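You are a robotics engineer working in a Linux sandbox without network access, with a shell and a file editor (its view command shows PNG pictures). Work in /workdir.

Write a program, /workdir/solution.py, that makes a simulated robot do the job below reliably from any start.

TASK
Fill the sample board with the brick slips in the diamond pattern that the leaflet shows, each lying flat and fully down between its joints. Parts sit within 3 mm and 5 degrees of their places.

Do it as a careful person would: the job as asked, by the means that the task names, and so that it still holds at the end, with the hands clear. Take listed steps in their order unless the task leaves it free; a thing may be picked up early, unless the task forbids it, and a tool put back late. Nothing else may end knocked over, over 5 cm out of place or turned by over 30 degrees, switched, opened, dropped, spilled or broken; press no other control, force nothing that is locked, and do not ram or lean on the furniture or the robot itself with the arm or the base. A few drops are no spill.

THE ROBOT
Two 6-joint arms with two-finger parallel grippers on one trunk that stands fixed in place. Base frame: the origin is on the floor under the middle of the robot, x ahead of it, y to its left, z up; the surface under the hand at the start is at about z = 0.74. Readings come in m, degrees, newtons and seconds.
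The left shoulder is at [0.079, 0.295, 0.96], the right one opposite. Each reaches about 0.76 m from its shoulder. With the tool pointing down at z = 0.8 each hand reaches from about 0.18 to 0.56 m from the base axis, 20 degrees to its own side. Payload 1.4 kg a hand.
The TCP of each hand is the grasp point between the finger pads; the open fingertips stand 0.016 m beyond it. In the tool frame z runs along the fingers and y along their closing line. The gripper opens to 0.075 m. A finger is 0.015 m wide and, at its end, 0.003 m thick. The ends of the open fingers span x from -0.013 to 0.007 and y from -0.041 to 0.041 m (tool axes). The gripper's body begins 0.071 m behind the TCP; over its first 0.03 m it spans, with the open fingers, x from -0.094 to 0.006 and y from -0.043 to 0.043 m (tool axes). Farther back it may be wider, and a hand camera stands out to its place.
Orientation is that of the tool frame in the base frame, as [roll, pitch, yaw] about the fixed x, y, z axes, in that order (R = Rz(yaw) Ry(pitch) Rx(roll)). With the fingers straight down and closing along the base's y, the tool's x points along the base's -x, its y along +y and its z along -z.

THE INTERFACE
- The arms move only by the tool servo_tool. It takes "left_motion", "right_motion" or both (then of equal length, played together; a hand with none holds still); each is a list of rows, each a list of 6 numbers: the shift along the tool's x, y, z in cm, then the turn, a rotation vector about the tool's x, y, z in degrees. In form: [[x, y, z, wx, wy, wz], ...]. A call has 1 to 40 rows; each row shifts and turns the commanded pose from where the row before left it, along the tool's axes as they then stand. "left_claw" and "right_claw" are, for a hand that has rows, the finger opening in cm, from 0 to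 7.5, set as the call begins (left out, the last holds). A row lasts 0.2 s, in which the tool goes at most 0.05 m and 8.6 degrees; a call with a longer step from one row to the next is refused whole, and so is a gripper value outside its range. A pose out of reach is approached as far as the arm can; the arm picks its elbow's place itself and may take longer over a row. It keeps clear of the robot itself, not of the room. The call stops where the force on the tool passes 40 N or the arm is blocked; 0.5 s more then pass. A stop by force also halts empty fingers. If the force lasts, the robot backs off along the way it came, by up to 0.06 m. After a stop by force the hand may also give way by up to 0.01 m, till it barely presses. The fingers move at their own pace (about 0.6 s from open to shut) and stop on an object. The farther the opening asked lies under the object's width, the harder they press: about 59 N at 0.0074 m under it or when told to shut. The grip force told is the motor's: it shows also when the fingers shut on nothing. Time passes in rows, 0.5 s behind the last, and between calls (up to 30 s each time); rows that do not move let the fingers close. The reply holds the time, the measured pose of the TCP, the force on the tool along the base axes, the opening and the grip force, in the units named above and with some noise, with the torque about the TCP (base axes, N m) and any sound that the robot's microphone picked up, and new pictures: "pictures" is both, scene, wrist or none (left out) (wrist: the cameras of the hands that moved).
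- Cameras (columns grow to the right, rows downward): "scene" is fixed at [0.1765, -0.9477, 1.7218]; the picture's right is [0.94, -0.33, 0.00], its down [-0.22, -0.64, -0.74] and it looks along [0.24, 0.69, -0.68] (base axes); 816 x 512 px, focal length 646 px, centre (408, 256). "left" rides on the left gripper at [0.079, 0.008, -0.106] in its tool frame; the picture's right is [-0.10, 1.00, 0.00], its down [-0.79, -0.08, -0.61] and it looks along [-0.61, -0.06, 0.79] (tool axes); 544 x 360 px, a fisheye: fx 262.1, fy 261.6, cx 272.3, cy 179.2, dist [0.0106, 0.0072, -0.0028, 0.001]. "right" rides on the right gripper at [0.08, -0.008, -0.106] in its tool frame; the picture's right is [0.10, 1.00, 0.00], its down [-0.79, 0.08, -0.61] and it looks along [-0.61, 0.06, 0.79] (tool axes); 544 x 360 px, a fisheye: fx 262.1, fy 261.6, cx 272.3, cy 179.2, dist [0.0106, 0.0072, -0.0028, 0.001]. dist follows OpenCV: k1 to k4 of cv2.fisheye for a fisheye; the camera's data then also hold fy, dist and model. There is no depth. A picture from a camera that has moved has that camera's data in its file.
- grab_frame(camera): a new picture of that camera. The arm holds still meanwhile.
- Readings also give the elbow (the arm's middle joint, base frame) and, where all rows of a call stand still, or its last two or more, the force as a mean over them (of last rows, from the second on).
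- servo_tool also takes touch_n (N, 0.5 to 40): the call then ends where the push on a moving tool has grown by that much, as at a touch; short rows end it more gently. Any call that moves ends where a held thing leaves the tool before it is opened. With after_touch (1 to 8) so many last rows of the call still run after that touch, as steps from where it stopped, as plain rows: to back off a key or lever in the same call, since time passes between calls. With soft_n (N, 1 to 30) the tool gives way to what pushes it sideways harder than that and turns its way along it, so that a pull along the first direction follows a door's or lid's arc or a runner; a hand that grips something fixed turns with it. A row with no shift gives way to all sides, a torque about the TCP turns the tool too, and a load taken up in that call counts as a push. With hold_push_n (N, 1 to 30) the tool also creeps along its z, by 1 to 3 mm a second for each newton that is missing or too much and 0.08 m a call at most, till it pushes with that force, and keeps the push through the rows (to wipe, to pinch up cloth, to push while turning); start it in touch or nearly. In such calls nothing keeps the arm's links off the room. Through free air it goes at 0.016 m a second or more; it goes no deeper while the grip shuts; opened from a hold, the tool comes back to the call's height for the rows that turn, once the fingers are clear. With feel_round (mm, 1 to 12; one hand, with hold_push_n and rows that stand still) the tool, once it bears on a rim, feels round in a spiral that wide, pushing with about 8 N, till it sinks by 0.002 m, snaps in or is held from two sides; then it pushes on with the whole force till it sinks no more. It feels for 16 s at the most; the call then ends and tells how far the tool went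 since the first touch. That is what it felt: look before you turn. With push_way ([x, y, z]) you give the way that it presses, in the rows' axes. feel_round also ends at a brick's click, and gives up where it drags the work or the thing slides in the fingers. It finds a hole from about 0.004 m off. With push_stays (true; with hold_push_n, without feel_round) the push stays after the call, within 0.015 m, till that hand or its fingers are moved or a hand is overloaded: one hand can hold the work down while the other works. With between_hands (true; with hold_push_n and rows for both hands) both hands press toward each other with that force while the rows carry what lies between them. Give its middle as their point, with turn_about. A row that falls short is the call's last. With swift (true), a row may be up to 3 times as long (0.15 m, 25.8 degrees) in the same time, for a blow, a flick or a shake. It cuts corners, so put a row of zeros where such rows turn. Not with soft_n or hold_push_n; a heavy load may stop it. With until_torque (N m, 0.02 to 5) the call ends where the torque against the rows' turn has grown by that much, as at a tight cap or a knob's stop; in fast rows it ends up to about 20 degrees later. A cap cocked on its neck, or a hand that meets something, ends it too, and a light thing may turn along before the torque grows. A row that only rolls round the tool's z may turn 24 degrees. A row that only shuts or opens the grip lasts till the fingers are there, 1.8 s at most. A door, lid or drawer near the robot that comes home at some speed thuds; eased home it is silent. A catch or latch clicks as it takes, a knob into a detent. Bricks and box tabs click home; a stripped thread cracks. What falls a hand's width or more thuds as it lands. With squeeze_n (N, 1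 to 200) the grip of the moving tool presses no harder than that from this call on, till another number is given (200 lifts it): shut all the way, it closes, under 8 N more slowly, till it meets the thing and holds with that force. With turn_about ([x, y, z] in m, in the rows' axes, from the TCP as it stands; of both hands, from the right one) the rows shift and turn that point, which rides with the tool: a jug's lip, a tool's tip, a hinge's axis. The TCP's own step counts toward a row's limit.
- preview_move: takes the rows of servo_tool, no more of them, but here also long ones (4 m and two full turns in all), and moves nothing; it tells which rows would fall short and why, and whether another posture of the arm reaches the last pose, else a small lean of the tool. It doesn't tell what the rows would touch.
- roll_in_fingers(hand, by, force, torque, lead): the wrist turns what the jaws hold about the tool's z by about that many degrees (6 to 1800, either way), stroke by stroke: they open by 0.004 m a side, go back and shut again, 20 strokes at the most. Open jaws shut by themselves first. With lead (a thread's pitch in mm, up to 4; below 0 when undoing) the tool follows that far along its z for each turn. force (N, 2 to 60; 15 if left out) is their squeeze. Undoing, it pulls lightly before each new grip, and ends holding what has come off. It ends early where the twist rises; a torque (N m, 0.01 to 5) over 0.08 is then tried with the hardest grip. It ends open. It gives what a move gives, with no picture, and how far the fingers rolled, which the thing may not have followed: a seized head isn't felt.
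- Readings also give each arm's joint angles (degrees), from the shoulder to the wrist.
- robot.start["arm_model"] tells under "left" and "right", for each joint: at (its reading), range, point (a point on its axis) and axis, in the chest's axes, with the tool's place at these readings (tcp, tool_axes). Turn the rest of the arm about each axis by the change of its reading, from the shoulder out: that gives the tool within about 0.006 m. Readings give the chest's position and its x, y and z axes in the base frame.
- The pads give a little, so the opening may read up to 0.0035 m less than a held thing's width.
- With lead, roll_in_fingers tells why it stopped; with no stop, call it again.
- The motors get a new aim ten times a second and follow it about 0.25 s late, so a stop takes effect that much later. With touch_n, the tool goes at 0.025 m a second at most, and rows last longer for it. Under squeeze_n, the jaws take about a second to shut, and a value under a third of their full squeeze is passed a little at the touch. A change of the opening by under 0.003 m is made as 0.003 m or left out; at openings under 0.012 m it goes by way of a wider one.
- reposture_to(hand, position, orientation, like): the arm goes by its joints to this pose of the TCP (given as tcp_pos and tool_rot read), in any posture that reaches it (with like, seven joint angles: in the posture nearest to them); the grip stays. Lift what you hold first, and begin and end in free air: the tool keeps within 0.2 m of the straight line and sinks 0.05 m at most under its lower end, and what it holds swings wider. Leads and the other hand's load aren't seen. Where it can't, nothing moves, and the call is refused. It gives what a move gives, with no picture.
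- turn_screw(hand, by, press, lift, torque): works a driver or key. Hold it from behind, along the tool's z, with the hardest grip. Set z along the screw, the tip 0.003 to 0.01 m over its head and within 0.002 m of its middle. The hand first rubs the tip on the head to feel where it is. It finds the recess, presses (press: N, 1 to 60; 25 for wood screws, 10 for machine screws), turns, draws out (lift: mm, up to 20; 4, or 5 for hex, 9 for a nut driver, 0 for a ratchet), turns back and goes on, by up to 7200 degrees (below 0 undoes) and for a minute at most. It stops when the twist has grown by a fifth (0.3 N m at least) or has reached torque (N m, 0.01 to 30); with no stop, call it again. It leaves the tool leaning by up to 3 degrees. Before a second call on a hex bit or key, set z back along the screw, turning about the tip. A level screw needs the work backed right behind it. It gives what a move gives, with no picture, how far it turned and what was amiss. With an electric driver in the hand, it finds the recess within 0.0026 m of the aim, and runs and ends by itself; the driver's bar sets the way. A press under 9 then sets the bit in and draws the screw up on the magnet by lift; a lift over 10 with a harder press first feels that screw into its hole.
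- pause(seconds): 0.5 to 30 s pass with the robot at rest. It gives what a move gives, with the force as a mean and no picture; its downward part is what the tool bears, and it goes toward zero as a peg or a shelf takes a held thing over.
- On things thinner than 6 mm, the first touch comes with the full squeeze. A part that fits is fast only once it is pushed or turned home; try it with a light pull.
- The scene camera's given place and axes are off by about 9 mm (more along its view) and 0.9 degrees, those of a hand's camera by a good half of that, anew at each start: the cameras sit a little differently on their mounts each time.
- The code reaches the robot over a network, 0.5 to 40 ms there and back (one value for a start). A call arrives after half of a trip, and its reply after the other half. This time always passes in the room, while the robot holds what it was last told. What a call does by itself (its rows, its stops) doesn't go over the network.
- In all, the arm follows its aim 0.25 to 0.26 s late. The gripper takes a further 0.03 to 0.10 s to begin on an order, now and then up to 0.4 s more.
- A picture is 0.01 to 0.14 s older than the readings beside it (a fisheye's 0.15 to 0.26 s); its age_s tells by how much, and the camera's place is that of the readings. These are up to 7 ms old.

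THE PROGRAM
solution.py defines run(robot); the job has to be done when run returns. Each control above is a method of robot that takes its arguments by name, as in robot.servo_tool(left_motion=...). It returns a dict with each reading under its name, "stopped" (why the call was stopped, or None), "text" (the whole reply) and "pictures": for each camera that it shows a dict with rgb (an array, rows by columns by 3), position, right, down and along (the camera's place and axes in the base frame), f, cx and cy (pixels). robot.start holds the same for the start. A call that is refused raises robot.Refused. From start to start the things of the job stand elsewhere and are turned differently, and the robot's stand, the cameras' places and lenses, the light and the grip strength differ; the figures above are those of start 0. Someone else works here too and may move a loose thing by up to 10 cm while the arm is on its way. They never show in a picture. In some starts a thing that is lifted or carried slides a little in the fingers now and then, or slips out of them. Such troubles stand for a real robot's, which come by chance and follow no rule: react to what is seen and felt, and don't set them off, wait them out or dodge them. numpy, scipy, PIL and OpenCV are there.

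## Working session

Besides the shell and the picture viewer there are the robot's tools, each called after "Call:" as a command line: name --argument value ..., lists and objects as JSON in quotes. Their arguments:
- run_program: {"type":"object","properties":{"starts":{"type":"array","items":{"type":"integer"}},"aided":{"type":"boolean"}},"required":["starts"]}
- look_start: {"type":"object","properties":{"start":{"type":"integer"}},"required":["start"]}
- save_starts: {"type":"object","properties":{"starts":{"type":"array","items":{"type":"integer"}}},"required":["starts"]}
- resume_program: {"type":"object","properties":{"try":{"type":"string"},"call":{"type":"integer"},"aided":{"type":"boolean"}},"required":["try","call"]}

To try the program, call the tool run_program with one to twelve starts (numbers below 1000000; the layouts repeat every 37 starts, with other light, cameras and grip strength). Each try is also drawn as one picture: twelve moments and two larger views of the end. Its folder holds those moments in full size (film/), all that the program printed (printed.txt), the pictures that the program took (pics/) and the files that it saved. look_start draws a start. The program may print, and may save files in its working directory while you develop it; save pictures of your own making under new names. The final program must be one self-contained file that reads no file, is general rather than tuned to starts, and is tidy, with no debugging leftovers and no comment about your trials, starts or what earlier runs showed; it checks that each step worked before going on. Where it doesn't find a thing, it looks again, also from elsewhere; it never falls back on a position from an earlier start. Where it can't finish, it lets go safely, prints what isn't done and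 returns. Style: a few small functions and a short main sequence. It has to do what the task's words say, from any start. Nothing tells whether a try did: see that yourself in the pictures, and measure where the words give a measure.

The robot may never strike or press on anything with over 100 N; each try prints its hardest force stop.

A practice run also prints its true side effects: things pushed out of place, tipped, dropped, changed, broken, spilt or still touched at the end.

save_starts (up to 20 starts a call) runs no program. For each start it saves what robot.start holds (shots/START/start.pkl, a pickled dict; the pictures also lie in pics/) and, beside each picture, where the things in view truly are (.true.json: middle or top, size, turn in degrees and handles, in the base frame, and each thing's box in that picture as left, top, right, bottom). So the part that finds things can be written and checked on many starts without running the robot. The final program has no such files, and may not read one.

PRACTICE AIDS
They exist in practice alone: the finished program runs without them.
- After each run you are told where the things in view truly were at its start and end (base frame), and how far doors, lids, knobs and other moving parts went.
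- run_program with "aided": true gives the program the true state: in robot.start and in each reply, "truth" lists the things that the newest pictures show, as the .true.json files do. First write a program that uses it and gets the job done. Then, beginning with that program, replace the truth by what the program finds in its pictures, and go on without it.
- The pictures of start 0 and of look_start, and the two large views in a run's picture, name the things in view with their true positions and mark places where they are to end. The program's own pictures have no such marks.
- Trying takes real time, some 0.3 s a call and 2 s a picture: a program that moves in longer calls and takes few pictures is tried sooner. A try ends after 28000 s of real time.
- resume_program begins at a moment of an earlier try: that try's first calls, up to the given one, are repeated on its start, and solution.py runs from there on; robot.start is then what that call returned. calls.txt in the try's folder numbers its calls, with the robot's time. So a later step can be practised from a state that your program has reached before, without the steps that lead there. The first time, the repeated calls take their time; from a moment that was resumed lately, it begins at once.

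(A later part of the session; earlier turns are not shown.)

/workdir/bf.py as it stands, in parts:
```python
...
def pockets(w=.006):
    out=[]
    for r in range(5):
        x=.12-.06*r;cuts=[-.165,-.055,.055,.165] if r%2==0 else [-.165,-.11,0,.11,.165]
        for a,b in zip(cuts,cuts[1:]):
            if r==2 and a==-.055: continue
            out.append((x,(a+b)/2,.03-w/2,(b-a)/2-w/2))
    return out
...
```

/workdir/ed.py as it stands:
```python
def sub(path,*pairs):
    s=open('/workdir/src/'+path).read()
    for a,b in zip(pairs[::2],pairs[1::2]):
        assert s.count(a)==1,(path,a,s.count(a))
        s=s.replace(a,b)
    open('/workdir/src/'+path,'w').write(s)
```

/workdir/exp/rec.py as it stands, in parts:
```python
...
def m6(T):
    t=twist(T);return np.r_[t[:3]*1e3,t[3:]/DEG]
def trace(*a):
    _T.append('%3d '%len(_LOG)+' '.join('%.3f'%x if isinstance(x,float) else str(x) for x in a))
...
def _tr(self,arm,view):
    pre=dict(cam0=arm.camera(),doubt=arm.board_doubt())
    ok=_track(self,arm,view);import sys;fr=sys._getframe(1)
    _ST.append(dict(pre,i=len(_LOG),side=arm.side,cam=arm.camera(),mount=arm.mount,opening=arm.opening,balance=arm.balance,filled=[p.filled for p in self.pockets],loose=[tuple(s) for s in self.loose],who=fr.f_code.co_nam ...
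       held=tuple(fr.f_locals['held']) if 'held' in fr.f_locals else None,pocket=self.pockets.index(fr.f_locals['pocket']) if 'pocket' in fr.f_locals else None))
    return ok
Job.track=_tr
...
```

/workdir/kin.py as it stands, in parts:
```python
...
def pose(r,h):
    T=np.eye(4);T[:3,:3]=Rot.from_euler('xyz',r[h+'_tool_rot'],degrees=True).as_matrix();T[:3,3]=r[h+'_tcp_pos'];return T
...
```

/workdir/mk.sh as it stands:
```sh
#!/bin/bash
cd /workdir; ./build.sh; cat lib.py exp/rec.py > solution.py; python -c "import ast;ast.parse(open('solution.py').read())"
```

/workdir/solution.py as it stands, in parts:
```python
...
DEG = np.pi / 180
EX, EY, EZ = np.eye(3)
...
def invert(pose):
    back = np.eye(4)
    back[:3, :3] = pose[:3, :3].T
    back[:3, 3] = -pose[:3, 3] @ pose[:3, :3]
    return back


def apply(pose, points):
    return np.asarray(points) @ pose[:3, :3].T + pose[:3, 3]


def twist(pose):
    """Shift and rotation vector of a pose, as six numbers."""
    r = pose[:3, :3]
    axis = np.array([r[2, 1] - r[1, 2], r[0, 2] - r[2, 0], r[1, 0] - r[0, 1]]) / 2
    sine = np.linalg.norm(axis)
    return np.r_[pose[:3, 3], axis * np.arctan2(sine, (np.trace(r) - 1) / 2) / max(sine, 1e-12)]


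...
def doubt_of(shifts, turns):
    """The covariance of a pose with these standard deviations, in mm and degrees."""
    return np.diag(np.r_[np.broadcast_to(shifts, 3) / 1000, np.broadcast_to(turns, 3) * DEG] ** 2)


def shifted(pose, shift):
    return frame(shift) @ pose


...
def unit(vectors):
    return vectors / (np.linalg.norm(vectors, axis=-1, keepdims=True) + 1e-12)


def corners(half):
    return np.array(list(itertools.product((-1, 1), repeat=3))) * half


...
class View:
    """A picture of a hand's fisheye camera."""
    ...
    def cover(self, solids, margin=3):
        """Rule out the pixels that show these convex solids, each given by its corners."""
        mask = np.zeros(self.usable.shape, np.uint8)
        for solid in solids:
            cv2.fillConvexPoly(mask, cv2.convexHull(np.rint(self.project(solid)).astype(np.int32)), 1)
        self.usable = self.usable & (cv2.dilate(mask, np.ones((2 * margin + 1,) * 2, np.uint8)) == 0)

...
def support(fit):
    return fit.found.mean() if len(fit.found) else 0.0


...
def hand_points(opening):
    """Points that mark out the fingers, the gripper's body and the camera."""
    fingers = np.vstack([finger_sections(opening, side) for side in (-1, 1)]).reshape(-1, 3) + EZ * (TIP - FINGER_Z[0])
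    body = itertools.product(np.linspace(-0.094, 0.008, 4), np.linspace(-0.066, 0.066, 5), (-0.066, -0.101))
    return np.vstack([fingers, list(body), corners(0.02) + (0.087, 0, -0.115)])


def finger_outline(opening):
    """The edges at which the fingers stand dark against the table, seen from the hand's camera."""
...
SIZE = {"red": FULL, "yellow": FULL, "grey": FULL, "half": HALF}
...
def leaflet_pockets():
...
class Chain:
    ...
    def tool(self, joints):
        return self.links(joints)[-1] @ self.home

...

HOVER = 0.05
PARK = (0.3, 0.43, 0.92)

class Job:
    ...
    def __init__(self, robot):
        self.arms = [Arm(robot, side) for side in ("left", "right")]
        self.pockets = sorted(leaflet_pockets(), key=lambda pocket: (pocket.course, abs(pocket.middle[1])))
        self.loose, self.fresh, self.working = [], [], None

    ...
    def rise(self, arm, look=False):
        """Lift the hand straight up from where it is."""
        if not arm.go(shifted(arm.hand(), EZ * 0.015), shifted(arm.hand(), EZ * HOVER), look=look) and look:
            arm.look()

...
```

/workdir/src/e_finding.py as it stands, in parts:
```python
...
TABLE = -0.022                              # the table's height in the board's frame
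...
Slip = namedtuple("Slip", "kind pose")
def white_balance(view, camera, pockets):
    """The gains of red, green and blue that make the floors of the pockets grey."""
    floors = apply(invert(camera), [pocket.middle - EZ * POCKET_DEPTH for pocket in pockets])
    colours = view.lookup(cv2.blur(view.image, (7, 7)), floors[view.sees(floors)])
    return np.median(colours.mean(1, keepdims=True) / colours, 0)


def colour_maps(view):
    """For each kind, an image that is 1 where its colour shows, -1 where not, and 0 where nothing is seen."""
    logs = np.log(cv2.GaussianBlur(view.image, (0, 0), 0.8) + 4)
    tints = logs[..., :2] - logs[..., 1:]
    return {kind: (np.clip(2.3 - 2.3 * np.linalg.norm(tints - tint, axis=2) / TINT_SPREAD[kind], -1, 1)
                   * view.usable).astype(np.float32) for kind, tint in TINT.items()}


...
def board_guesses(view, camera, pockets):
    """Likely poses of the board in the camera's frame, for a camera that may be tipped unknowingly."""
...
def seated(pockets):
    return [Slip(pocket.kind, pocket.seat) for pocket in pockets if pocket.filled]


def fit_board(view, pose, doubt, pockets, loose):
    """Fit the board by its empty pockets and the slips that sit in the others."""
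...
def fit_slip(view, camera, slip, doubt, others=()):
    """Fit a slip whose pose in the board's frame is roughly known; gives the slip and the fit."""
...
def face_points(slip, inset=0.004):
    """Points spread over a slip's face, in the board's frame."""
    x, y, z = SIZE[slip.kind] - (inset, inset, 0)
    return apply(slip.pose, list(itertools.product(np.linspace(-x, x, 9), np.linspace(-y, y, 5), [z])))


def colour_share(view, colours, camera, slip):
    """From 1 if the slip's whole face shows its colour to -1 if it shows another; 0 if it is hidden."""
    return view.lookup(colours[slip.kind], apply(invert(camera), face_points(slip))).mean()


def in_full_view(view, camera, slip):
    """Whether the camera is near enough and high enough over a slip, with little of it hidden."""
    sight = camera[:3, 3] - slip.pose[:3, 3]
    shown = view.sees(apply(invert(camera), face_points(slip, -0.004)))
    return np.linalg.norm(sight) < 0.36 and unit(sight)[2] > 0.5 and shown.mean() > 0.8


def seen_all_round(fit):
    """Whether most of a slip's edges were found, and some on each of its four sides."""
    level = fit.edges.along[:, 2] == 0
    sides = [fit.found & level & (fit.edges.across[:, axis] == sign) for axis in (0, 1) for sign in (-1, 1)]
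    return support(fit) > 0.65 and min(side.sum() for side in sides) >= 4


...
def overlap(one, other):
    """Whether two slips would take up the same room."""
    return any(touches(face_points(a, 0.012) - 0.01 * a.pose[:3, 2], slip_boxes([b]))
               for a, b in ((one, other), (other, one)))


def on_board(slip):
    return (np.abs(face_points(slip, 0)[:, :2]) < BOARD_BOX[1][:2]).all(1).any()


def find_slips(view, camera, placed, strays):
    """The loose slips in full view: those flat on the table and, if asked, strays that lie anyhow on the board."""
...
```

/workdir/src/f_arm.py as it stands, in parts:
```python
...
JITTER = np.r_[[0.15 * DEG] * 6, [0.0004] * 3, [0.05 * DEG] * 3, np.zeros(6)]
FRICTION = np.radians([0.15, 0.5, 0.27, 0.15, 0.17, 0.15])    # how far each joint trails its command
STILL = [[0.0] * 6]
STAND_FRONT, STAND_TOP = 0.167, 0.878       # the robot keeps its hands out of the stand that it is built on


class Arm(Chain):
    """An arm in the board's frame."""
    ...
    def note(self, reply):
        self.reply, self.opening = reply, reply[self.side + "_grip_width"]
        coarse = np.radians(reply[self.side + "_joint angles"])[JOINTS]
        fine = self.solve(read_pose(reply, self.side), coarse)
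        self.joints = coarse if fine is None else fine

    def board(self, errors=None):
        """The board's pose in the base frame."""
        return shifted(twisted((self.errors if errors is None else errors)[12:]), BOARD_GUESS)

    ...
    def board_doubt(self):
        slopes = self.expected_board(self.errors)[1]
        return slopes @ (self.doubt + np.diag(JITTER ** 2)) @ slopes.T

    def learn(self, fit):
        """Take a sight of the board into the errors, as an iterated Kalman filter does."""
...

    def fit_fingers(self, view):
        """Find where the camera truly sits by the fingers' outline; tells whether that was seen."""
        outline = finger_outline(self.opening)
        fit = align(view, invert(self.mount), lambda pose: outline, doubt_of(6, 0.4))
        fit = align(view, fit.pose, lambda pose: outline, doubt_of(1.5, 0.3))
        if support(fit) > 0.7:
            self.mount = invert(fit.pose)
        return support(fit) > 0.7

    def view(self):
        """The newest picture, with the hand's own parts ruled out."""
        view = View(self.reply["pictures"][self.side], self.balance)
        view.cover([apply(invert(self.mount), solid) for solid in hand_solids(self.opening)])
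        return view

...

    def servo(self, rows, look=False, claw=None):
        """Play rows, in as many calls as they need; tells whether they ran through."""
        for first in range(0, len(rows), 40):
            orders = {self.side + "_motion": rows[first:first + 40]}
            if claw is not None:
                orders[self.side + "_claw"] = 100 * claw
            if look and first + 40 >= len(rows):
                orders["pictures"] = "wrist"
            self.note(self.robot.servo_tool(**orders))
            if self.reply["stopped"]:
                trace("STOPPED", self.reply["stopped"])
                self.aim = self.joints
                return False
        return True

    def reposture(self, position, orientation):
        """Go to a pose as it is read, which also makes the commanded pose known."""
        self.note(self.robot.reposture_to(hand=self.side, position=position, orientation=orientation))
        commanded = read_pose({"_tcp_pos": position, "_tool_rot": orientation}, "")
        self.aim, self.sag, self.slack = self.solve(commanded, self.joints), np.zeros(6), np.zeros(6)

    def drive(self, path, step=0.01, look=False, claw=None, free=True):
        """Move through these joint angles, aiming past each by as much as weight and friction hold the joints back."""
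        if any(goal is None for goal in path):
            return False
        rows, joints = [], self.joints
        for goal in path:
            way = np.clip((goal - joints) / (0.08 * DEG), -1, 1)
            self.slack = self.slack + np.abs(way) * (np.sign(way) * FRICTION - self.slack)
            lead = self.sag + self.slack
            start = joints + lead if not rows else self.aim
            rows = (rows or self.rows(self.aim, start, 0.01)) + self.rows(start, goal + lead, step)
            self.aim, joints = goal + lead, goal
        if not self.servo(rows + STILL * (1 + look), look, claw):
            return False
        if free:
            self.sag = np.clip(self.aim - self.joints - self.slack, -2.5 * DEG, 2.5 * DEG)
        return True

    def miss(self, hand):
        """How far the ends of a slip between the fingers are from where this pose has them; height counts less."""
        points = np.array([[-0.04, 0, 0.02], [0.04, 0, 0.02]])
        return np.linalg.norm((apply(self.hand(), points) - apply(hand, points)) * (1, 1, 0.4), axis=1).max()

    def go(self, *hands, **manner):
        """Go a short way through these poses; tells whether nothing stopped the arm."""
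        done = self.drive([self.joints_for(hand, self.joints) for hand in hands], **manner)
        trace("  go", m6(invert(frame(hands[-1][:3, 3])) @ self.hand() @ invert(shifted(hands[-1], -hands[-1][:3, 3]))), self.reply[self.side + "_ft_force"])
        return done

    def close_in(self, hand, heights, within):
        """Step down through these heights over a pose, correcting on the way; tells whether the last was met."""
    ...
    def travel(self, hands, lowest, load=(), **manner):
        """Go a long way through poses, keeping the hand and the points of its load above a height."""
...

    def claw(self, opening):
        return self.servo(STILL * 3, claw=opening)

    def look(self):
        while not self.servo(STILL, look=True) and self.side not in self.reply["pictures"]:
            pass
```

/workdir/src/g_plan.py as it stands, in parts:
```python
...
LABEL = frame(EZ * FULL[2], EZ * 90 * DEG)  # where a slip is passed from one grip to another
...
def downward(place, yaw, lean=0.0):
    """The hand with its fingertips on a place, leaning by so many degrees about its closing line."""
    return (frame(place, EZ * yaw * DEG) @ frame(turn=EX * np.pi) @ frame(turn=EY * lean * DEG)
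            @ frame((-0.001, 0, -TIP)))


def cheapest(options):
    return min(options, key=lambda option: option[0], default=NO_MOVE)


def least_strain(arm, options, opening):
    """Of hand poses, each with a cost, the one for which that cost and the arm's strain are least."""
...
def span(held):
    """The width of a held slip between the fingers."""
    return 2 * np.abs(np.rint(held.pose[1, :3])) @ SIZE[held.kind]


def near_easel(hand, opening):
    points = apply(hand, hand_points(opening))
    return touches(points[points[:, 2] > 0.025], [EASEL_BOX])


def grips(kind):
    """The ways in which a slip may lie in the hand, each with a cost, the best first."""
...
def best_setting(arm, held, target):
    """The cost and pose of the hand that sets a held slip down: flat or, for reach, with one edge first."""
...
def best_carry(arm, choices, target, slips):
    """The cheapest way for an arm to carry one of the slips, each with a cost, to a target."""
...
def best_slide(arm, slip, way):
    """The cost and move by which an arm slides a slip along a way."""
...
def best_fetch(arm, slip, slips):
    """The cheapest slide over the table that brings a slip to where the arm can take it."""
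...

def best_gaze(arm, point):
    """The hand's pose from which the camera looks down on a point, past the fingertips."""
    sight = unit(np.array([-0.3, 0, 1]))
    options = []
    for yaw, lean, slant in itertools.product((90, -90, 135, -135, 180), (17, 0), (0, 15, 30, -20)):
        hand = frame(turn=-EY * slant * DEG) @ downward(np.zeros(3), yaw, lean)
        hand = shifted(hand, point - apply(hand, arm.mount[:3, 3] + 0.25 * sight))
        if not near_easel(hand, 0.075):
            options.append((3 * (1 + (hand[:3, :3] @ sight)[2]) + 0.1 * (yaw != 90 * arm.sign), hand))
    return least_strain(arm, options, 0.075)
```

```bash
cd /workdir && cp -r src src_v1 && cat > /tmp/e.py <<'E'
from ed import sub
sub('f_arm.py',
'''FRICTION = np.radians([0.15, 0.5, 0.27, 0.15, 0.17, 0.15])    # how far each joint trails its command
''','''# How far each joint trails its command, and how much farther for each metre that the arm is stretched out.
FRICTION, FRICTION_BY_REACH = np.radians([[0.11, 0.05, 0.24, 0.15, 0.14, 0.13], [0, 1.45, 0, 0, 0, 0]])
''',
'''    def fit_fingers(self, view):
        """Find where the camera truly sits by the fingers' outline; tells whether that was seen."""
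        outline = finger_outline(self.opening)
''','''    def picture(self):
        self.note(self.robot.grab_frame(camera=self.side))
        return self.reply["pictures"][self.side]

    def fit_fingers(self):
        """Find where the camera truly sits by the fingers' outline; tells whether that was seen."""
        view, outline = View(self.picture()), finger_outline(self.opening)
''',
'''        """The newest picture, with the hand's own parts ruled out."""
        view = View(self.reply["pictures"][self.side], self.balance)
''','''        """A new picture, with the hand's own parts ruled out."""
        view = View(self.picture(), self.balance)
''',
'''    def servo(self, rows, look=False, claw=None):''','''    def servo(self, rows, claw=None):''',
'''            if look and first + 40 >= len(rows):
                orders["pictures"] = "wrist"
            self.note(self.robot.servo_tool(**orders))
''','''            self.note(self.robot.servo_tool(**orders))
''',
'''step=0.01, look=False, claw=None''','''step=0.01, claw=None''',
'''            self.slack = self.slack + np.abs(way) * (np.sign(way) * FRICTION - self.slack)
''','''            friction = FRICTION + FRICTION_BY_REACH * np.linalg.norm(self.tool(goal)[:2, 3] - self.points[0, :2])
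            self.slack = self.slack + np.abs(way) * (np.sign(way) * friction - self.slack)
''',
'''rows + STILL * (1 + look), look, claw''','''rows + STILL, claw''',
'''

    def look(self):
        while not self.servo(STILL, look=True) and self.side not in self.reply["pictures"]:
            pass
''','\n')
sub('g_plan.py',
'''def best_gaze(arm, point):
    """The hand's pose from which the camera looks down on a point, past the fingertips."""''',
'''def best_gaze(arm, point, distance):
    """The hand's pose from which the camera looks down on a point, past the shut fingers."""''',
'''0.25 * sight))
        if not near_easel(hand, 0.075):''','''distance * sight))
        if not near_easel(hand, 0):''',
'''    return least_strain(arm, options, 0.075)''','''    return least_strain(arm, options, 0)[1]''')
sub('e_finding.py','np.linalg.norm(sight) < 0.36 and','np.linalg.norm(sight) < 0.42 and')
E
python /tmp/e.py; cat > src/h_job.py <<'E'


# ---------------------------------------------------------------- the job

HOVER = 0.05
PARK = (0.3, 0.43, 0.92)


def lies_home(view, camera, pocket, others):
    """Whether the right slip is seen to lie flat and fully down in a pocket."""
    fits = [fit_slip(view, camera, Slip(pocket.kind, pocket.seat), doubt, others)
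            for doubt in (doubt_of(1.5, 1.5), doubt_of(4, (8, 5, 3)))]
    slip, fit = max(fits, key=lambda pair: support(pair[1]))
    off = twist(invert(pocket.seat) @ slip.pose)
    home = seen_all_round(fit) and np.abs(off[:2]).max() < 0.0028 and off[2] < 0.003 and np.abs(off[3:]).max() < 3.2 * DEG
    trace("CHECK", pocket.kind, pocket.course, pocket.middle[1], home, support(fit), len(fit.found), m6(invert(pocket.seat) @ slip.pose))
    return home


class Job:
    """What is known of the board and the slips, and the skills that change it."""

    def __init__(self, robot):
        self.arms = [Arm(robot, side) for side in ("left", "right")]
        self.pockets = sorted(leaflet_pockets(), key=lambda pocket: (pocket.course, abs(pocket.middle[1])))
        self.loose, self.fresh, self.working = [], [], None

    def slips(self):
        return self.loose + seated(self.pockets)

    def unfilled(self):
        return [pocket for pocket in self.pockets if not pocket.filled]

    def arms_by_turn(self):
        return sorted(self.arms, key=lambda arm: arm is not self.working)

    def headroom(self):
        """The height at which things pass safely over all slips."""
        return max([0.01] + [face_points(slip, 0)[:, 2].max() for slip in self.loose]) + 0.018

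    def use(self, arm):
        """Take the other arm out of this one's way."""
        other, self.working = self.working, arm
        if other not in (None, arm):
            park = invert(other.board()) @ downward(np.multiply(PARK, (1, other.sign, 1)), other.sign * 100)
            other.travel([park], self.headroom() + 0.02)
            self.fresh = []

    def visit(self, arm, hand, opening=0.075):
        """Bring an empty hand to a pose."""
        self.use(arm)
        return arm.travel([hand], self.headroom() + 0.01, claw=opening)

    def track(self, arm, view):
        """Correct the arm's errors by the board in its picture, if that is seen well; gives the camera's pose."""
        fit = fit_board(view, invert(arm.camera()), arm.board_doubt(), self.pockets, self.loose)
        trace("board", support(fit), len(fit.found), m6(arm.camera() @ fit.pose))
        if support(fit) > 0.62 and fit.found.sum() > 50:
            arm.learn(fit)
        return arm.camera()

    def find_board(self, arm):
        """Find the board, and learn the arm's errors by seeing it from several sides."""
        for place in ((-0.02, 0.04, 0.16), (0.06, 0.0, 0.19), (-0.08, 0.1, 0.19)):
            self.visit(arm, downward(np.multiply(place, (1, arm.sign, 1)), arm.sign * 90))
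            fingers_seen, view = arm.fit_fingers(), arm.view()
            fits = [fit_board(view, guess, doubt_of(6, 2.5), self.pockets, [])
                    for guess in board_guesses(view, arm.camera(), self.pockets)]
            fit = max(fits, key=lambda fit: fit.found.sum())
            trace("first", fingers_seen, support(fit), len(fit.found))
            if fingers_seen and support(fit) > 0.75 and fit.found.sum() > 150:
                arm.learn(fit)
                arm.balance = white_balance(view, arm.camera(), self.pockets)
                break
        else:
            return False
        for place, yaw in (((-0.04, 0.03, 0.1), 180), ((0, 0.16, 0.1), 100)):
            self.visit(arm, downward(np.multiply(place, (1, arm.sign, 1)), arm.sign * yaw))
            self.track(arm, arm.view())
        return True

    def scan(self, arm, strays=False):
        """Bring the list of loose slips up to date by a new picture."""
        view = arm.view()
        camera, colours = self.track(arm, view), colour_maps(view)
        strays = strays or any(on_board(slip) for slip in self.loose)
        self.fresh = find_slips(view, camera, seated(self.pockets), strays)
        self.loose = self.fresh + [slip for slip in self.loose if not any(overlap(slip, new) for new in self.fresh)
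                                   and colour_share(view, colours, camera, slip) > -0.2]
        trace("scan", len(self.loose), [(s.kind, *m6(s.pose).round().astype(int).tolist()) for s in self.fresh])

    def gaze(self, arm, point, distance=0.25, strays=True):
        """Look for slips round a point, if the arm can get a view of it."""
        hand = best_gaze(arm, np.array(point), distance)
        if hand is not None:
            self.visit(arm, hand, 0)
            self.scan(arm, strays)

    def search(self):
        """Look over the whole of the table that the arms reach."""
        trace("SEARCH")
        for arm in self.arms_by_turn():
            for x, y in itertools.product((-0.1, 0.05, 0.2), (0.08, 0.26, 0.44)):
                self.gaze(arm, (x, arm.sign * y, TABLE), strays=y < 0.3)

    def choose(self, pocket):
        """The next move toward filling a pocket, or None."""
        slips, choices = self.slips(), []
        for slip in self.loose:
            if slip.kind == pocket.kind:
                sighted = any(slip is new for new in self.fresh)
                choices.append((-2 * slip.pose[0, 3] - 3 * on_board(slip) - 0.3 * sighted, slip))
        if not choices:
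            return None
        for _, slip in choices:
            way = (pocket.middle - slip.pose[:3, 3]) * (1, 1, 0)
            if np.linalg.norm(way) < 0.012 and abs(slip.pose[1, 0]) > np.cos(6 * DEG) and pocket.slides < 3:
                cost, move = cheapest([best_slide(arm, slip, way) for arm in self.arms_by_turn()])
                trace("CHOSE nudge", cost, way * 1000)
                if cost < np.inf:
                    return move
        best = cheapest([best_carry(arm, choices, pocket.seat, slips) for arm in self.arms_by_turn()])
        for extra, target in ((2.5, pocket.seat), (4, LABEL)):
            for arm in self.arms if extra < best[0] else ():
                off_label = [choice for choice in choices if np.linalg.norm(choice[1].pose[:2, 3]) > 0.02]
                if target is LABEL and off_label:
                    cost, move = best_carry(arm, off_label, LABEL, slips)
                    best = cheapest([best, (extra + cost, move)])
                reach = min(cost + best_setting(arm, held, target)[0] for cost, held in grips(pocket.kind)[:10])
                for _, slip in off_label:
                    if extra + reach < best[0] and arm.sign * slip.pose[1, 3] > 0:
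                        cost, move = best_fetch(arm, slip, slips)
                        best = cheapest([best, (extra + reach + cost + 2 * (target is LABEL), move)])
        trace("CHOSE", pocket.kind, pocket.course, best[0], best[1] and (type(best[1]).__name__, getattr(best[1], "target", 0) is LABEL, best[1].arm.side, m6(best[1].slip.pose)))
        return best[1] if best[0] < np.inf else None

    def sighted(self, move):
        """Whether the move's slip has just been seen by its arm, and from about where the move begins."""
        away = twist(invert(move.arm.hand()) @ shifted(move.hand, EZ * HOVER))
        near = np.linalg.norm(away[:3]) < 0.03 and np.linalg.norm(away[3:]) < 30 * DEG
        return move.arm is self.working and any(move.slip is slip for slip in self.fresh) and (near or self.aside)

    def sight(self, move):
        """Look at the move's slip from where the move begins or, if it does not show there, from aside."""
        self.visit(move.arm, shifted(move.hand, EZ * HOVER), move.opening)
        self.scan(move.arm)
        self.aside = not any(overlap(move.slip, slip) for slip in self.fresh)
        if self.aside:
            trace("ASIDE")
            self.take_off_list(move.slip)
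            self.gaze(move.arm, move.slip.pose[:3, 3], 0.22)

    def take_off_list(self, slip):
        self.loose, self.fresh = [other for other in self.loose if other is not slip], []

    def regard(self, arm, held):
        """How the slip lies in the hand by a new picture, or None if it is gone; also tracks the board."""
        view = arm.view()
        if abs(arm.opening - span(held)) > 0.004:
            trace("GONE")
            return None
        guess, turn = Slip(held.kind, arm.hand() @ held.pose), np.kron(np.eye(2), held.pose[:3, :3])
        fit, slid = (fit_slip(view, arm.camera(), guess, turn.T @ doubt_of(*spread) @ turn)[1]
                     for spread in (((3, 0.5, 2), (0.6, 3, 0.5)), ((10, 0.5, 5), (0.6, 12, 0.5))))
        if support(slid) > support(fit) + 0.1:
            fit = slid
        trace("held", fit is slid, support(fit), len(fit.found), m6(invert(held.pose) @ arm.mount @ fit.pose))
        view.cover([apply(fit.pose, corners(SIZE[held.kind]))])
        self.track(arm, view)
        return Slip(held.kind, arm.mount @ fit.pose) if support(fit) > 0.6 else held

    def pick(self, move):
        """Take the slip and lift it; gives how it lies in the hand, or None."""
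        arm = move.arm
        if self.aside:
            self.visit(arm, shifted(move.hand, EZ * HOVER), move.opening)
        arm.go(shifted(move.hand, EZ * 0.03), claw=move.opening, step=0.02)
        if arm.close_in(move.hand, [0.024, 0.019], 0.002) and arm.go(move.hand, free=False) and arm.miss(move.hand) < 0.004:
            arm.claw(0)
            trace("width", arm.opening, arm.reply[arm.side + "_grip_force"])
            if abs(arm.opening - span(move.held)) < 0.004:
                self.take_off_list(move.slip)
                arm.rise()
                return self.regard(arm, move.held)
            arm.claw(move.opening)
        trace("NOPICK")
        return None

    def set_down(self, arm, held, target):
        """Lower the held slip onto its target, again if it catches on a joint; tells whether it is still held."""
        _, hand = best_setting(arm, held, target)
        if hand is None:
            trace("NOSETTING")
            return False
        goal = hand @ held.pose
        trace("setting", m6(invert(target) @ goal), m6(held.pose))
        load = apply(held.pose, corners(SIZE[held.kind]))
        over = shifted(hand, EZ * (self.headroom() - apply(hand, load)[:, 2].min()))
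        start = arm.hand()[:3, 3]
        round_laid = start[0] > over[0, 3] and abs(start[1]) > 0.22
        way = [shifted(over, EY * (np.sign(start[1]) * 0.24 - over[1, 3]))] * int(round_laid) + [over]
        arm.travel(way, self.headroom(), [load])
        for attempt in range(3):
            for heights, within in (([0.026, 0.021, 0.018], 0.003), ([0.015, 0.013], 0.0009)):
                held = self.regard(arm, held)
                if held is None:
                    return False
                hand = goal @ invert(held.pose)
                arm.close_in(hand, heights, within)
            trace("off", m6(invert(goal) @ arm.hand() @ held.pose))
            rest = shifted(hand, EZ * max(0, -apply(hand, hand_points(span(held)))[:, 2].min()))
            arm.go(shifted(rest, -EZ * 0.004), step=0.004, free=False)
            load = apply(held.pose, corners(SIZE[held.kind]))
            short = (apply(arm.hand(), load) - apply(rest, load))[:, 2].max()
            trace("DOWN", short * 1000, attempt)
            if short < 0.004 or attempt == 2:
                return True
            arm.go(shifted(hand, EZ * 0.03))

    def carry(self, move, pocket):
        arm = move.arm
        held = self.pick(move)
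        done = held is not None and self.set_down(arm, held, move.target)
        if not done and arm.opening > 0.01 and held is not None:
            arm.travel([shifted(move.hand, EZ * HOVER)], self.headroom() + 0.02)
            arm.go(shifted(move.hand, EZ * 0.004), free=False)
        arm.claw(span(move.held) + 0.007)
        arm.rise()
        if done and move.target is pocket.seat:
            self.check(arm, [pocket])

    def slide(self, move, pocket):
        """Press on a slip with the shut fingertips and drag it; the soft arm has to be sent well past the goal."""
        arm = move.arm
        if self.aside:
            self.visit(arm, shifted(move.hand, EZ * HOVER), 0)
        arm.go(shifted(move.hand, EZ * 0.02), claw=0, step=0.02)
        if arm.close_in(move.hand, [0.012], 0.002):
            pressed = shifted(move.hand, -EZ * 0.025)
            beyond = shifted(pressed, move.way + 0.025 * unit(move.way))
            arm.go(pressed, beyond, step=0.005, free=False)
        arm.rise()
        self.take_off_list(move.slip)
        self.visit(arm, shifted(move.hand, move.way + EZ * HOVER))
        if np.linalg.norm(move.slip.pose[:2, 3] + move.way[:2] - pocket.middle[:2]) < 0.001:
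            pocket.slides += 1
            self.check(arm, [pocket])

    def check(self, arm, pockets):
        """Judge by a new picture which of these pockets are rightly filled."""
        for pocket in pockets:
            pocket.filled = True
        view = arm.view()
        camera, slips = self.track(arm, view), seated(self.pockets)
        for pocket in pockets:
            pocket.filled = lies_home(view, camera, pocket, [slip for slip in slips if slip.pose is not pocket.seat])

    def fill(self, pocket):
        """Make moves till the pocket is filled, searching once if none can be made."""
        searched = False
        for _ in range(20):
            move = None if pocket.filled else self.choose(pocket)
            if move is None and (searched or pocket.filled):
                return
            if move is None:
                searched = True
                self.search()
            elif not self.sighted(move):
                self.sight(move)
            else:
                (self.carry if isinstance(move, Carry) else self.slide)(move, pocket)
                if not pocket.filled:
                    self.gaze(move.arm, move.arm.hand()[:3, 3] * (1, 1, 0))
                self.aside = False

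    def inspect(self):
        """Look at all filled pockets again; those that pass in no view count as unfilled."""
        trace("INSPECT")
        doubted = [pocket for pocket in self.pockets if pocket.filled]
        for arm in self.arms_by_turn():
            for x, y in ((-0.09, 0.08), (0.09, 0.08), (0, 0)):
                hand = best_gaze(arm, np.array([x, arm.sign * y, 0]), 0.22)
                if doubted and hand is not None:
                    self.visit(arm, hand, 0)
                    view = arm.view()
                    camera, slips = self.track(arm, view), seated(self.pockets)
                    doubted = [pocket for pocket in doubted if not (
                        in_full_view(view, camera, Slip(pocket.kind, pocket.seat), 0.28)
                        and lies_home(view, camera, pocket, [slip for slip in slips if slip.pose is not pocket.seat]))]
        for pocket in doubted:
            pocket.filled = False
        for pocket in doubted:
            trace("DOUBTED", pocket.kind, pocket.course, pocket.middle[1])
            self.gaze(self.arms[int(pocket.middle[1] < 0)], pocket.middle)


def run(robot):
    job = Job(robot)
    for arm in job.arms:
        arm.reposture([PARK[0], arm.sign * PARK[1], PARK[2]], [180, 0, arm.sign * 100])
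    for arm in job.arms[::-1]:
        if not job.find_board(arm):
            print("Not done: the sample board was not found.")
            return
        for x in (-0.08, 0.12):
            job.gaze(arm, (x, arm.sign * 0.36, TABLE), 0.32, strays=False)
    for _ in range(3):
        for pocket in job.unfilled():
            job.fill(pocket)
        job.inspect()
        if not job.unfilled():
            break
    job.use(None)
    for pocket in job.unfilled():
        print(f"Not done: no {pocket.kind} slip lies at y = {pocket.middle[1]:.3f} m in course {pocket.course + 1}.")
E
cat > /tmp/e.py <<'E'
from ed import sub
sub('h_job.py','self.loose, self.fresh, self.working = [], [], None','self.loose, self.fresh, self.aside, self.working = [], [], False, None','HOVER = 0.05\n','')
sub('f_arm.py','STILL = [[0.0] * 6]\n','STILL = [[0.0] * 6]\nHOVER = 0.05\n','''    def claw(self, opening):''','''    def rise(self):
        return self.go(shifted(self.hand(), EZ * 0.015), shifted(self.hand(), EZ * HOVER))

    def claw(self, opening):''')
sub('e_finding.py','def in_full_view(view, camera, slip):','def in_full_view(view, camera, slip, distance=0.42):','np.linalg.norm(sight) < 0.42 and','np.linalg.norm(sight) < distance and')
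E
python /tmp/e.py
python - <<'E'
s=open('/workdir/exp/rec.py').read()
s=s.replace("pocket=self.pockets.index(fr.f_locals['pocket']) if 'pocket' in fr.f_locals else None))\n    return ok","pocket=self.pockets.index(fr.f_locals['pocket']) if 'pocket' in fr.f_locals else None))\n    return ok").replace("ok=ok,","")
open('/workdir/exp/rec.py','w').write(s)
E
./mk.sh; python -m pyflakes solution.py 2>&1 | head
```

```text
python3.13: No module named pyflakes
```

Call:
run_program --starts '[4]' --aided true

```text
start 4: the program crashed; ended at 7 s after 4 calls; force stops 0; side effects: none; picture: runs/011_start4/film.png
truly, at the start (base frame, m): red brick slip middle [0.599, -0.249, 0.75], turned -89.0 degrees; yellow brick slip middle [0.394, 0.437, 0.75], turned -103.0 degrees; red brick slip middle [0.283, -0.409, 0.75], turned -94.0 degrees; red half slip middle [0.676, -0.335, 0.75], turned -125.0 degrees; grey brick slip middle [0.38, 0.266, 0.75], turned -83.0 degrees; grey brick slip middle [0.395, -0.262, 0.75], turned -89.0 degrees; red half slip middle [0.56, 0.395, 0.75], turned -79.0 degrees; grey brick slip middle [0.359, -0.392, 0.75], turned -90.0 degrees; grey brick slip middle [0.512, -0.254, 0.75], turned -63.0 degrees; red half slip middle [0.465, -0.424, 0.75], turned -107.0 degrees; grey brick slip middle [0.573, 0.263, 0.75], turned -101.0 degrees; grey brick slip middle [0.284, -0.254, 0.75], turned -96.0 degrees; red half slip middle [0.477, 0.404, 0.75], turned -83.0 degrees; red brick slip middle [0.475, 0.254, 0.75], turned -67.0 degrees; yellow brick slip middle [0.297, 0.263, 0.75], turned -90.0 degrees; red brick slip middle [0.307, 0.446, 0.75], turned -96.0 degrees
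truly, at the end (base frame, m): red brick slip middle [0.599, -0.249, 0.75], turned -89.0 degrees; yellow brick slip middle [0.394, 0.437, 0.75], turned -103.0 degrees; red brick slip middle [0.283, -0.409, 0.75], turned -94.0 degrees; red half slip middle [0.676, -0.335, 0.75], turned -125.0 degrees; grey brick slip middle [0.38, 0.266, 0.75], turned -83.0 degrees; grey brick slip middle [0.395, -0.262, 0.75], turned -89.0 degrees; red half slip middle [0.56, 0.395, 0.75], turned -79.0 degrees; grey brick slip middle [0.359, -0.392, 0.75], turned -90.0 degrees; grey brick slip middle [0.512, -0.254, 0.75], turned -63.0 degrees; red half slip middle [0.465, -0.424, 0.75], turned -107.0 degrees; grey brick slip middle [0.573, 0.263, 0.75], turned -101.0 degrees; grey brick slip middle [0.284, -0.254, 0.75], turned -96.0 degrees; red half slip middle [0.477, 0.404, 0.75], turned -83.0 degrees; red brick slip middle [0.475, 0.254, 0.75], turned -67.0 degrees; yellow brick slip middle [0.297, 0.263, 0.75], turned -90.0 degrees; red brick slip middle [0.307, 0.446, 0.75], turned -96.0 degrees
Traceback (most recent call last):
  File "solution.py", line 1274, in run
    try:_run2(robot)
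        ~~~~~^^^^^^^
  File "solution.py", line 1260, in run
    try:_run(_Rec(robot))
        ~~~~^^^^^^^^^^^^^
  File "solution.py", line 1225, in run
    if not job.find_board(arm):
           ~~~~~~~~~~~~~~^^^^^
  File "solution.py", line 989, in find_board
    fingers_seen, view = arm.fit_fingers(), arm.view()
                         ~~~~~~~~~~~~~~~^^
  File "solution.py", line 682, in fit_fingers
    view, outline = View(self.picture()), finger_outline(self.opening)
                         ~~~~~~~~~~~~^^
  File "solution.py", line 677, in picture
    self.note(self.robot.grab_frame(camera=self.side))
    ~~~~~~~~~^^^^^^^^^^^^^^^^^^^^^^^^^^^^^^^^^^^^^^^^^
  File "solution.py", line 629, in note
    self.reply, self.opening = reply, reply[self.side + "_grip_width"]
                                      ~~~~~^^^^^^^^^^^^^^^^^^^^^^^^^^^
KeyError: 'right_grip_width'
```

```bash
cd /workdir && cat > /tmp/e.py <<'E'
from ed import sub
sub('f_arm.py','''        self.note(self.robot.grab_frame(camera=self.side))
        return self.reply["pictures"][self.side]''','''        return self.robot.grab_frame(camera=self.side)["pictures"][self.side]''')
E
python /tmp/e.py; ./mk.sh; python -c "
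import pickle;L=pickle.load(open('runs/011_start4/log.pkl','rb'));r=L[-1][2];print({k:str(v)[:300] for k,v in r.items()})"
```

```text
{'stopped': 'None', 'text': 'taken', 'taken': '', 'truth': "[{'name': 'red brick slip', 'centre': [0.599, -0.249, 0.75], 'size': [0.1, 0.05, 0.02], 'yaw': -89.0, 'tilt': 0, 'foot_top_z': [0.74, 0.76]}, {'name': 'yellow brick slip', 'centre': [0.394, 0.437, 0.75], 'size': [0.1, 0.05, 0.02], 'yaw': -103.0, 'tilt': 0, 'foot_top_z': [0.74, 0.76]}, {'name': 'red ", 'pictures': "{'right': {'position': array([ 0.3862, -0.1175,  1.0436]), 'right': array([-0.9948, -0.1018,  0.009 ]), 'down': array([-0.0747,  0.7848,  0.6153]), 'along': array([-0.0697,  0.6114, -0.7883]), 'f': 262.1, 'cx': 272.3, 'cy': 179.2, 'fy': 261.6, 'dist': array([ 0.0106,  0.0072, -0.0028,  0.001 ]), 'mo"}
```

Call:
run_program --starts '[4,19]' --aided true

```text
start 4: the program ran to its end; ended at 1293 s after 678 calls; force stops 0; side effects: none; picture: runs/012_start4/film.png
truly, at the start (base frame, m): red brick slip middle [0.599, -0.249, 0.75], turned -89.0 degrees; yellow brick slip middle [0.394, 0.437, 0.75], turned -103.0 degrees; red brick slip middle [0.283, -0.409, 0.75], turned -94.0 degrees; red half slip middle [0.676, -0.335, 0.75], turned -125.0 degrees; grey brick slip middle [0.38, 0.266, 0.75], turned -83.0 degrees; grey brick slip middle [0.395, -0.262, 0.75], turned -89.0 degrees; red half slip middle [0.56, 0.395, 0.75], turned -79.0 degrees; grey brick slip middle [0.359, -0.392, 0.75], turned -90.0 degrees; grey brick slip middle [0.512, -0.254, 0.75], turned -63.0 degrees; red half slip middle [0.465, -0.424, 0.75], turned -107.0 degrees; grey brick slip middle [0.573, 0.263, 0.75], turned -101.0 degrees; grey brick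 slip middle [0.284, -0.254, 0.75], turned -96.0 degrees; red half slip middle [0.477, 0.404, 0.75], turned -83.0 degrees; red brick slip middle [0.475, 0.254, 0.75], turned -67.0 degrees; yellow brick slip middle [0.297, 0.263, 0.75], turned -90.0 degrees; red brick slip middle [0.307, 0.446, 0.75], turned -96.0 degrees
truly, at the end (base frame, m): red brick slip middle [0.304, 0.11, 0.762], turned 90.0 degrees; yellow brick slip middle [0.546, 0.0, 0.762], turned -90.0 degrees; red brick slip middle [0.545, -0.109, 0.762], turned -90.0 degrees; red half slip middle [0.364, 0.138, 0.762], turned -91.0 degrees; grey brick slip middle [0.426, -0.109, 0.762], turned 90.0 degrees; grey brick slip middle [0.366, -0.054, 0.762], turned 90.0 degrees; grey brick slip middle [0.486, -0.055, 0.762], turned 90.0 degrees; red half slip middle [0.486, -0.137, 0.762], turned -90.0 degrees; grey brick slip middle [0.486, 0.055, 0.762], turned -90.0 degrees; grey brick slip middle [0.365, 0.055, 0.762], turned 90.0 degrees; red half slip middle [0.365, -0.137, 0.762], turned 90.0 degrees; red brick slip middle [0.546, 0.11, 0.762], turned 90.0 degrees; yellow brick slip middle [0.306, 0.0, 0.762], turned -90.0 degrees; red brick slip middle [0.305, -0.109, 0.762], turned 90.0 degrees
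Not done: no yellow slip lies at y = 0.000 m in course 1.
Not done: no red slip lies at y = 0.110 m in course 1.
Not done: no yellow slip lies at y = 0.000 m in course 5.

start 19: the program ran to its end; ended at 1518 s after 680 calls; force stops 0; side effects: none; picture: runs/012_start19/film.png
truly, at the start (base frame, m): red brick slip middle [0.512, -0.251, 0.75], turned -180.0 degrees; yellow brick slip middle [0.29, 0.464, 0.75], turned -86.0 degrees; red brick slip middle [0.183, -0.366, 0.75], turned -101.0 degrees; red half slip middle [0.495, -0.349, 0.75], turned -72.0 degrees; grey brick slip middle [0.299, 0.315, 0.75], turned -90.0 degrees; grey brick slip middle [0.278, -0.232, 0.75], turned -95.0 degrees; red half slip middle [0.444, 0.453, 0.75], turned -89.0 degrees; grey brick slip middle [0.279, -0.395, 0.75], turned 59.0 degrees; grey brick slip middle [0.378, -0.221, 0.75], turned -108.0 degrees; red half slip middle [0.378, -0.331, 0.75], turned -90.0 degrees; grey brick slip middle [0.462, 0.331, 0.75], turned -103.0 degrees; grey brick slip middle [0.198, -0.231, 0.75], turned -87.0 degrees; red half slip middle [0.364, 0.431, 0.75], turned -78.0 degrees; red brick slip middle [0.37, 0.308, 0.75], turned -93.0 degrees; yellow brick slip middle [0.186, 0.323, 0.75], turned -80.0 degrees; red brick slip middle [0.19, 0.462, 0.75], turned -103.0 degrees
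truly, at the end (base frame, m): red brick slip middle [0.445, -0.06, 0.762], turned -90.0 degrees; yellow brick slip middle [0.446, 0.05, 0.762], turned 90.0 degrees; red brick slip middle [0.205, -0.06, 0.762], turned 90.0 degrees; red half slip middle [0.385, -0.088, 0.762], turned 90.0 degrees; grey brick slip middle [0.385, 0.105, 0.762], turned -90.0 degrees; grey brick slip middle [0.326, 0.16, 0.762], turned -90.0 degrees; red half slip middle [0.386, 0.188, 0.762], turned 90.0 degrees; grey brick slip middle [0.265, 0.105, 0.762], turned -90.0 degrees; grey brick slip middle [0.325, -0.06, 0.762], turned -90.0 degrees; red half slip middle [0.265, -0.087, 0.762], turned 90.0 degrees; grey brick slip middle [0.385, -0.005, 0.762], turned 90.0 degrees; grey brick slip middle [0.265, -0.004, 0.762], turned 90.0 degrees; red half slip middle [0.266, 0.188, 0.762], turned -90.0 degrees; red brick slip middle [0.445, 0.16, 0.762], turned -90.0 degrees; yellow brick slip middle [0.205, 0.05, 0.762], turned -90.0 degrees; red brick slip middle [0.205, 0.161, 0.762], turned 90.0 degrees
Not done: no yellow slip lies at y = 0.000 m in course 5.
```

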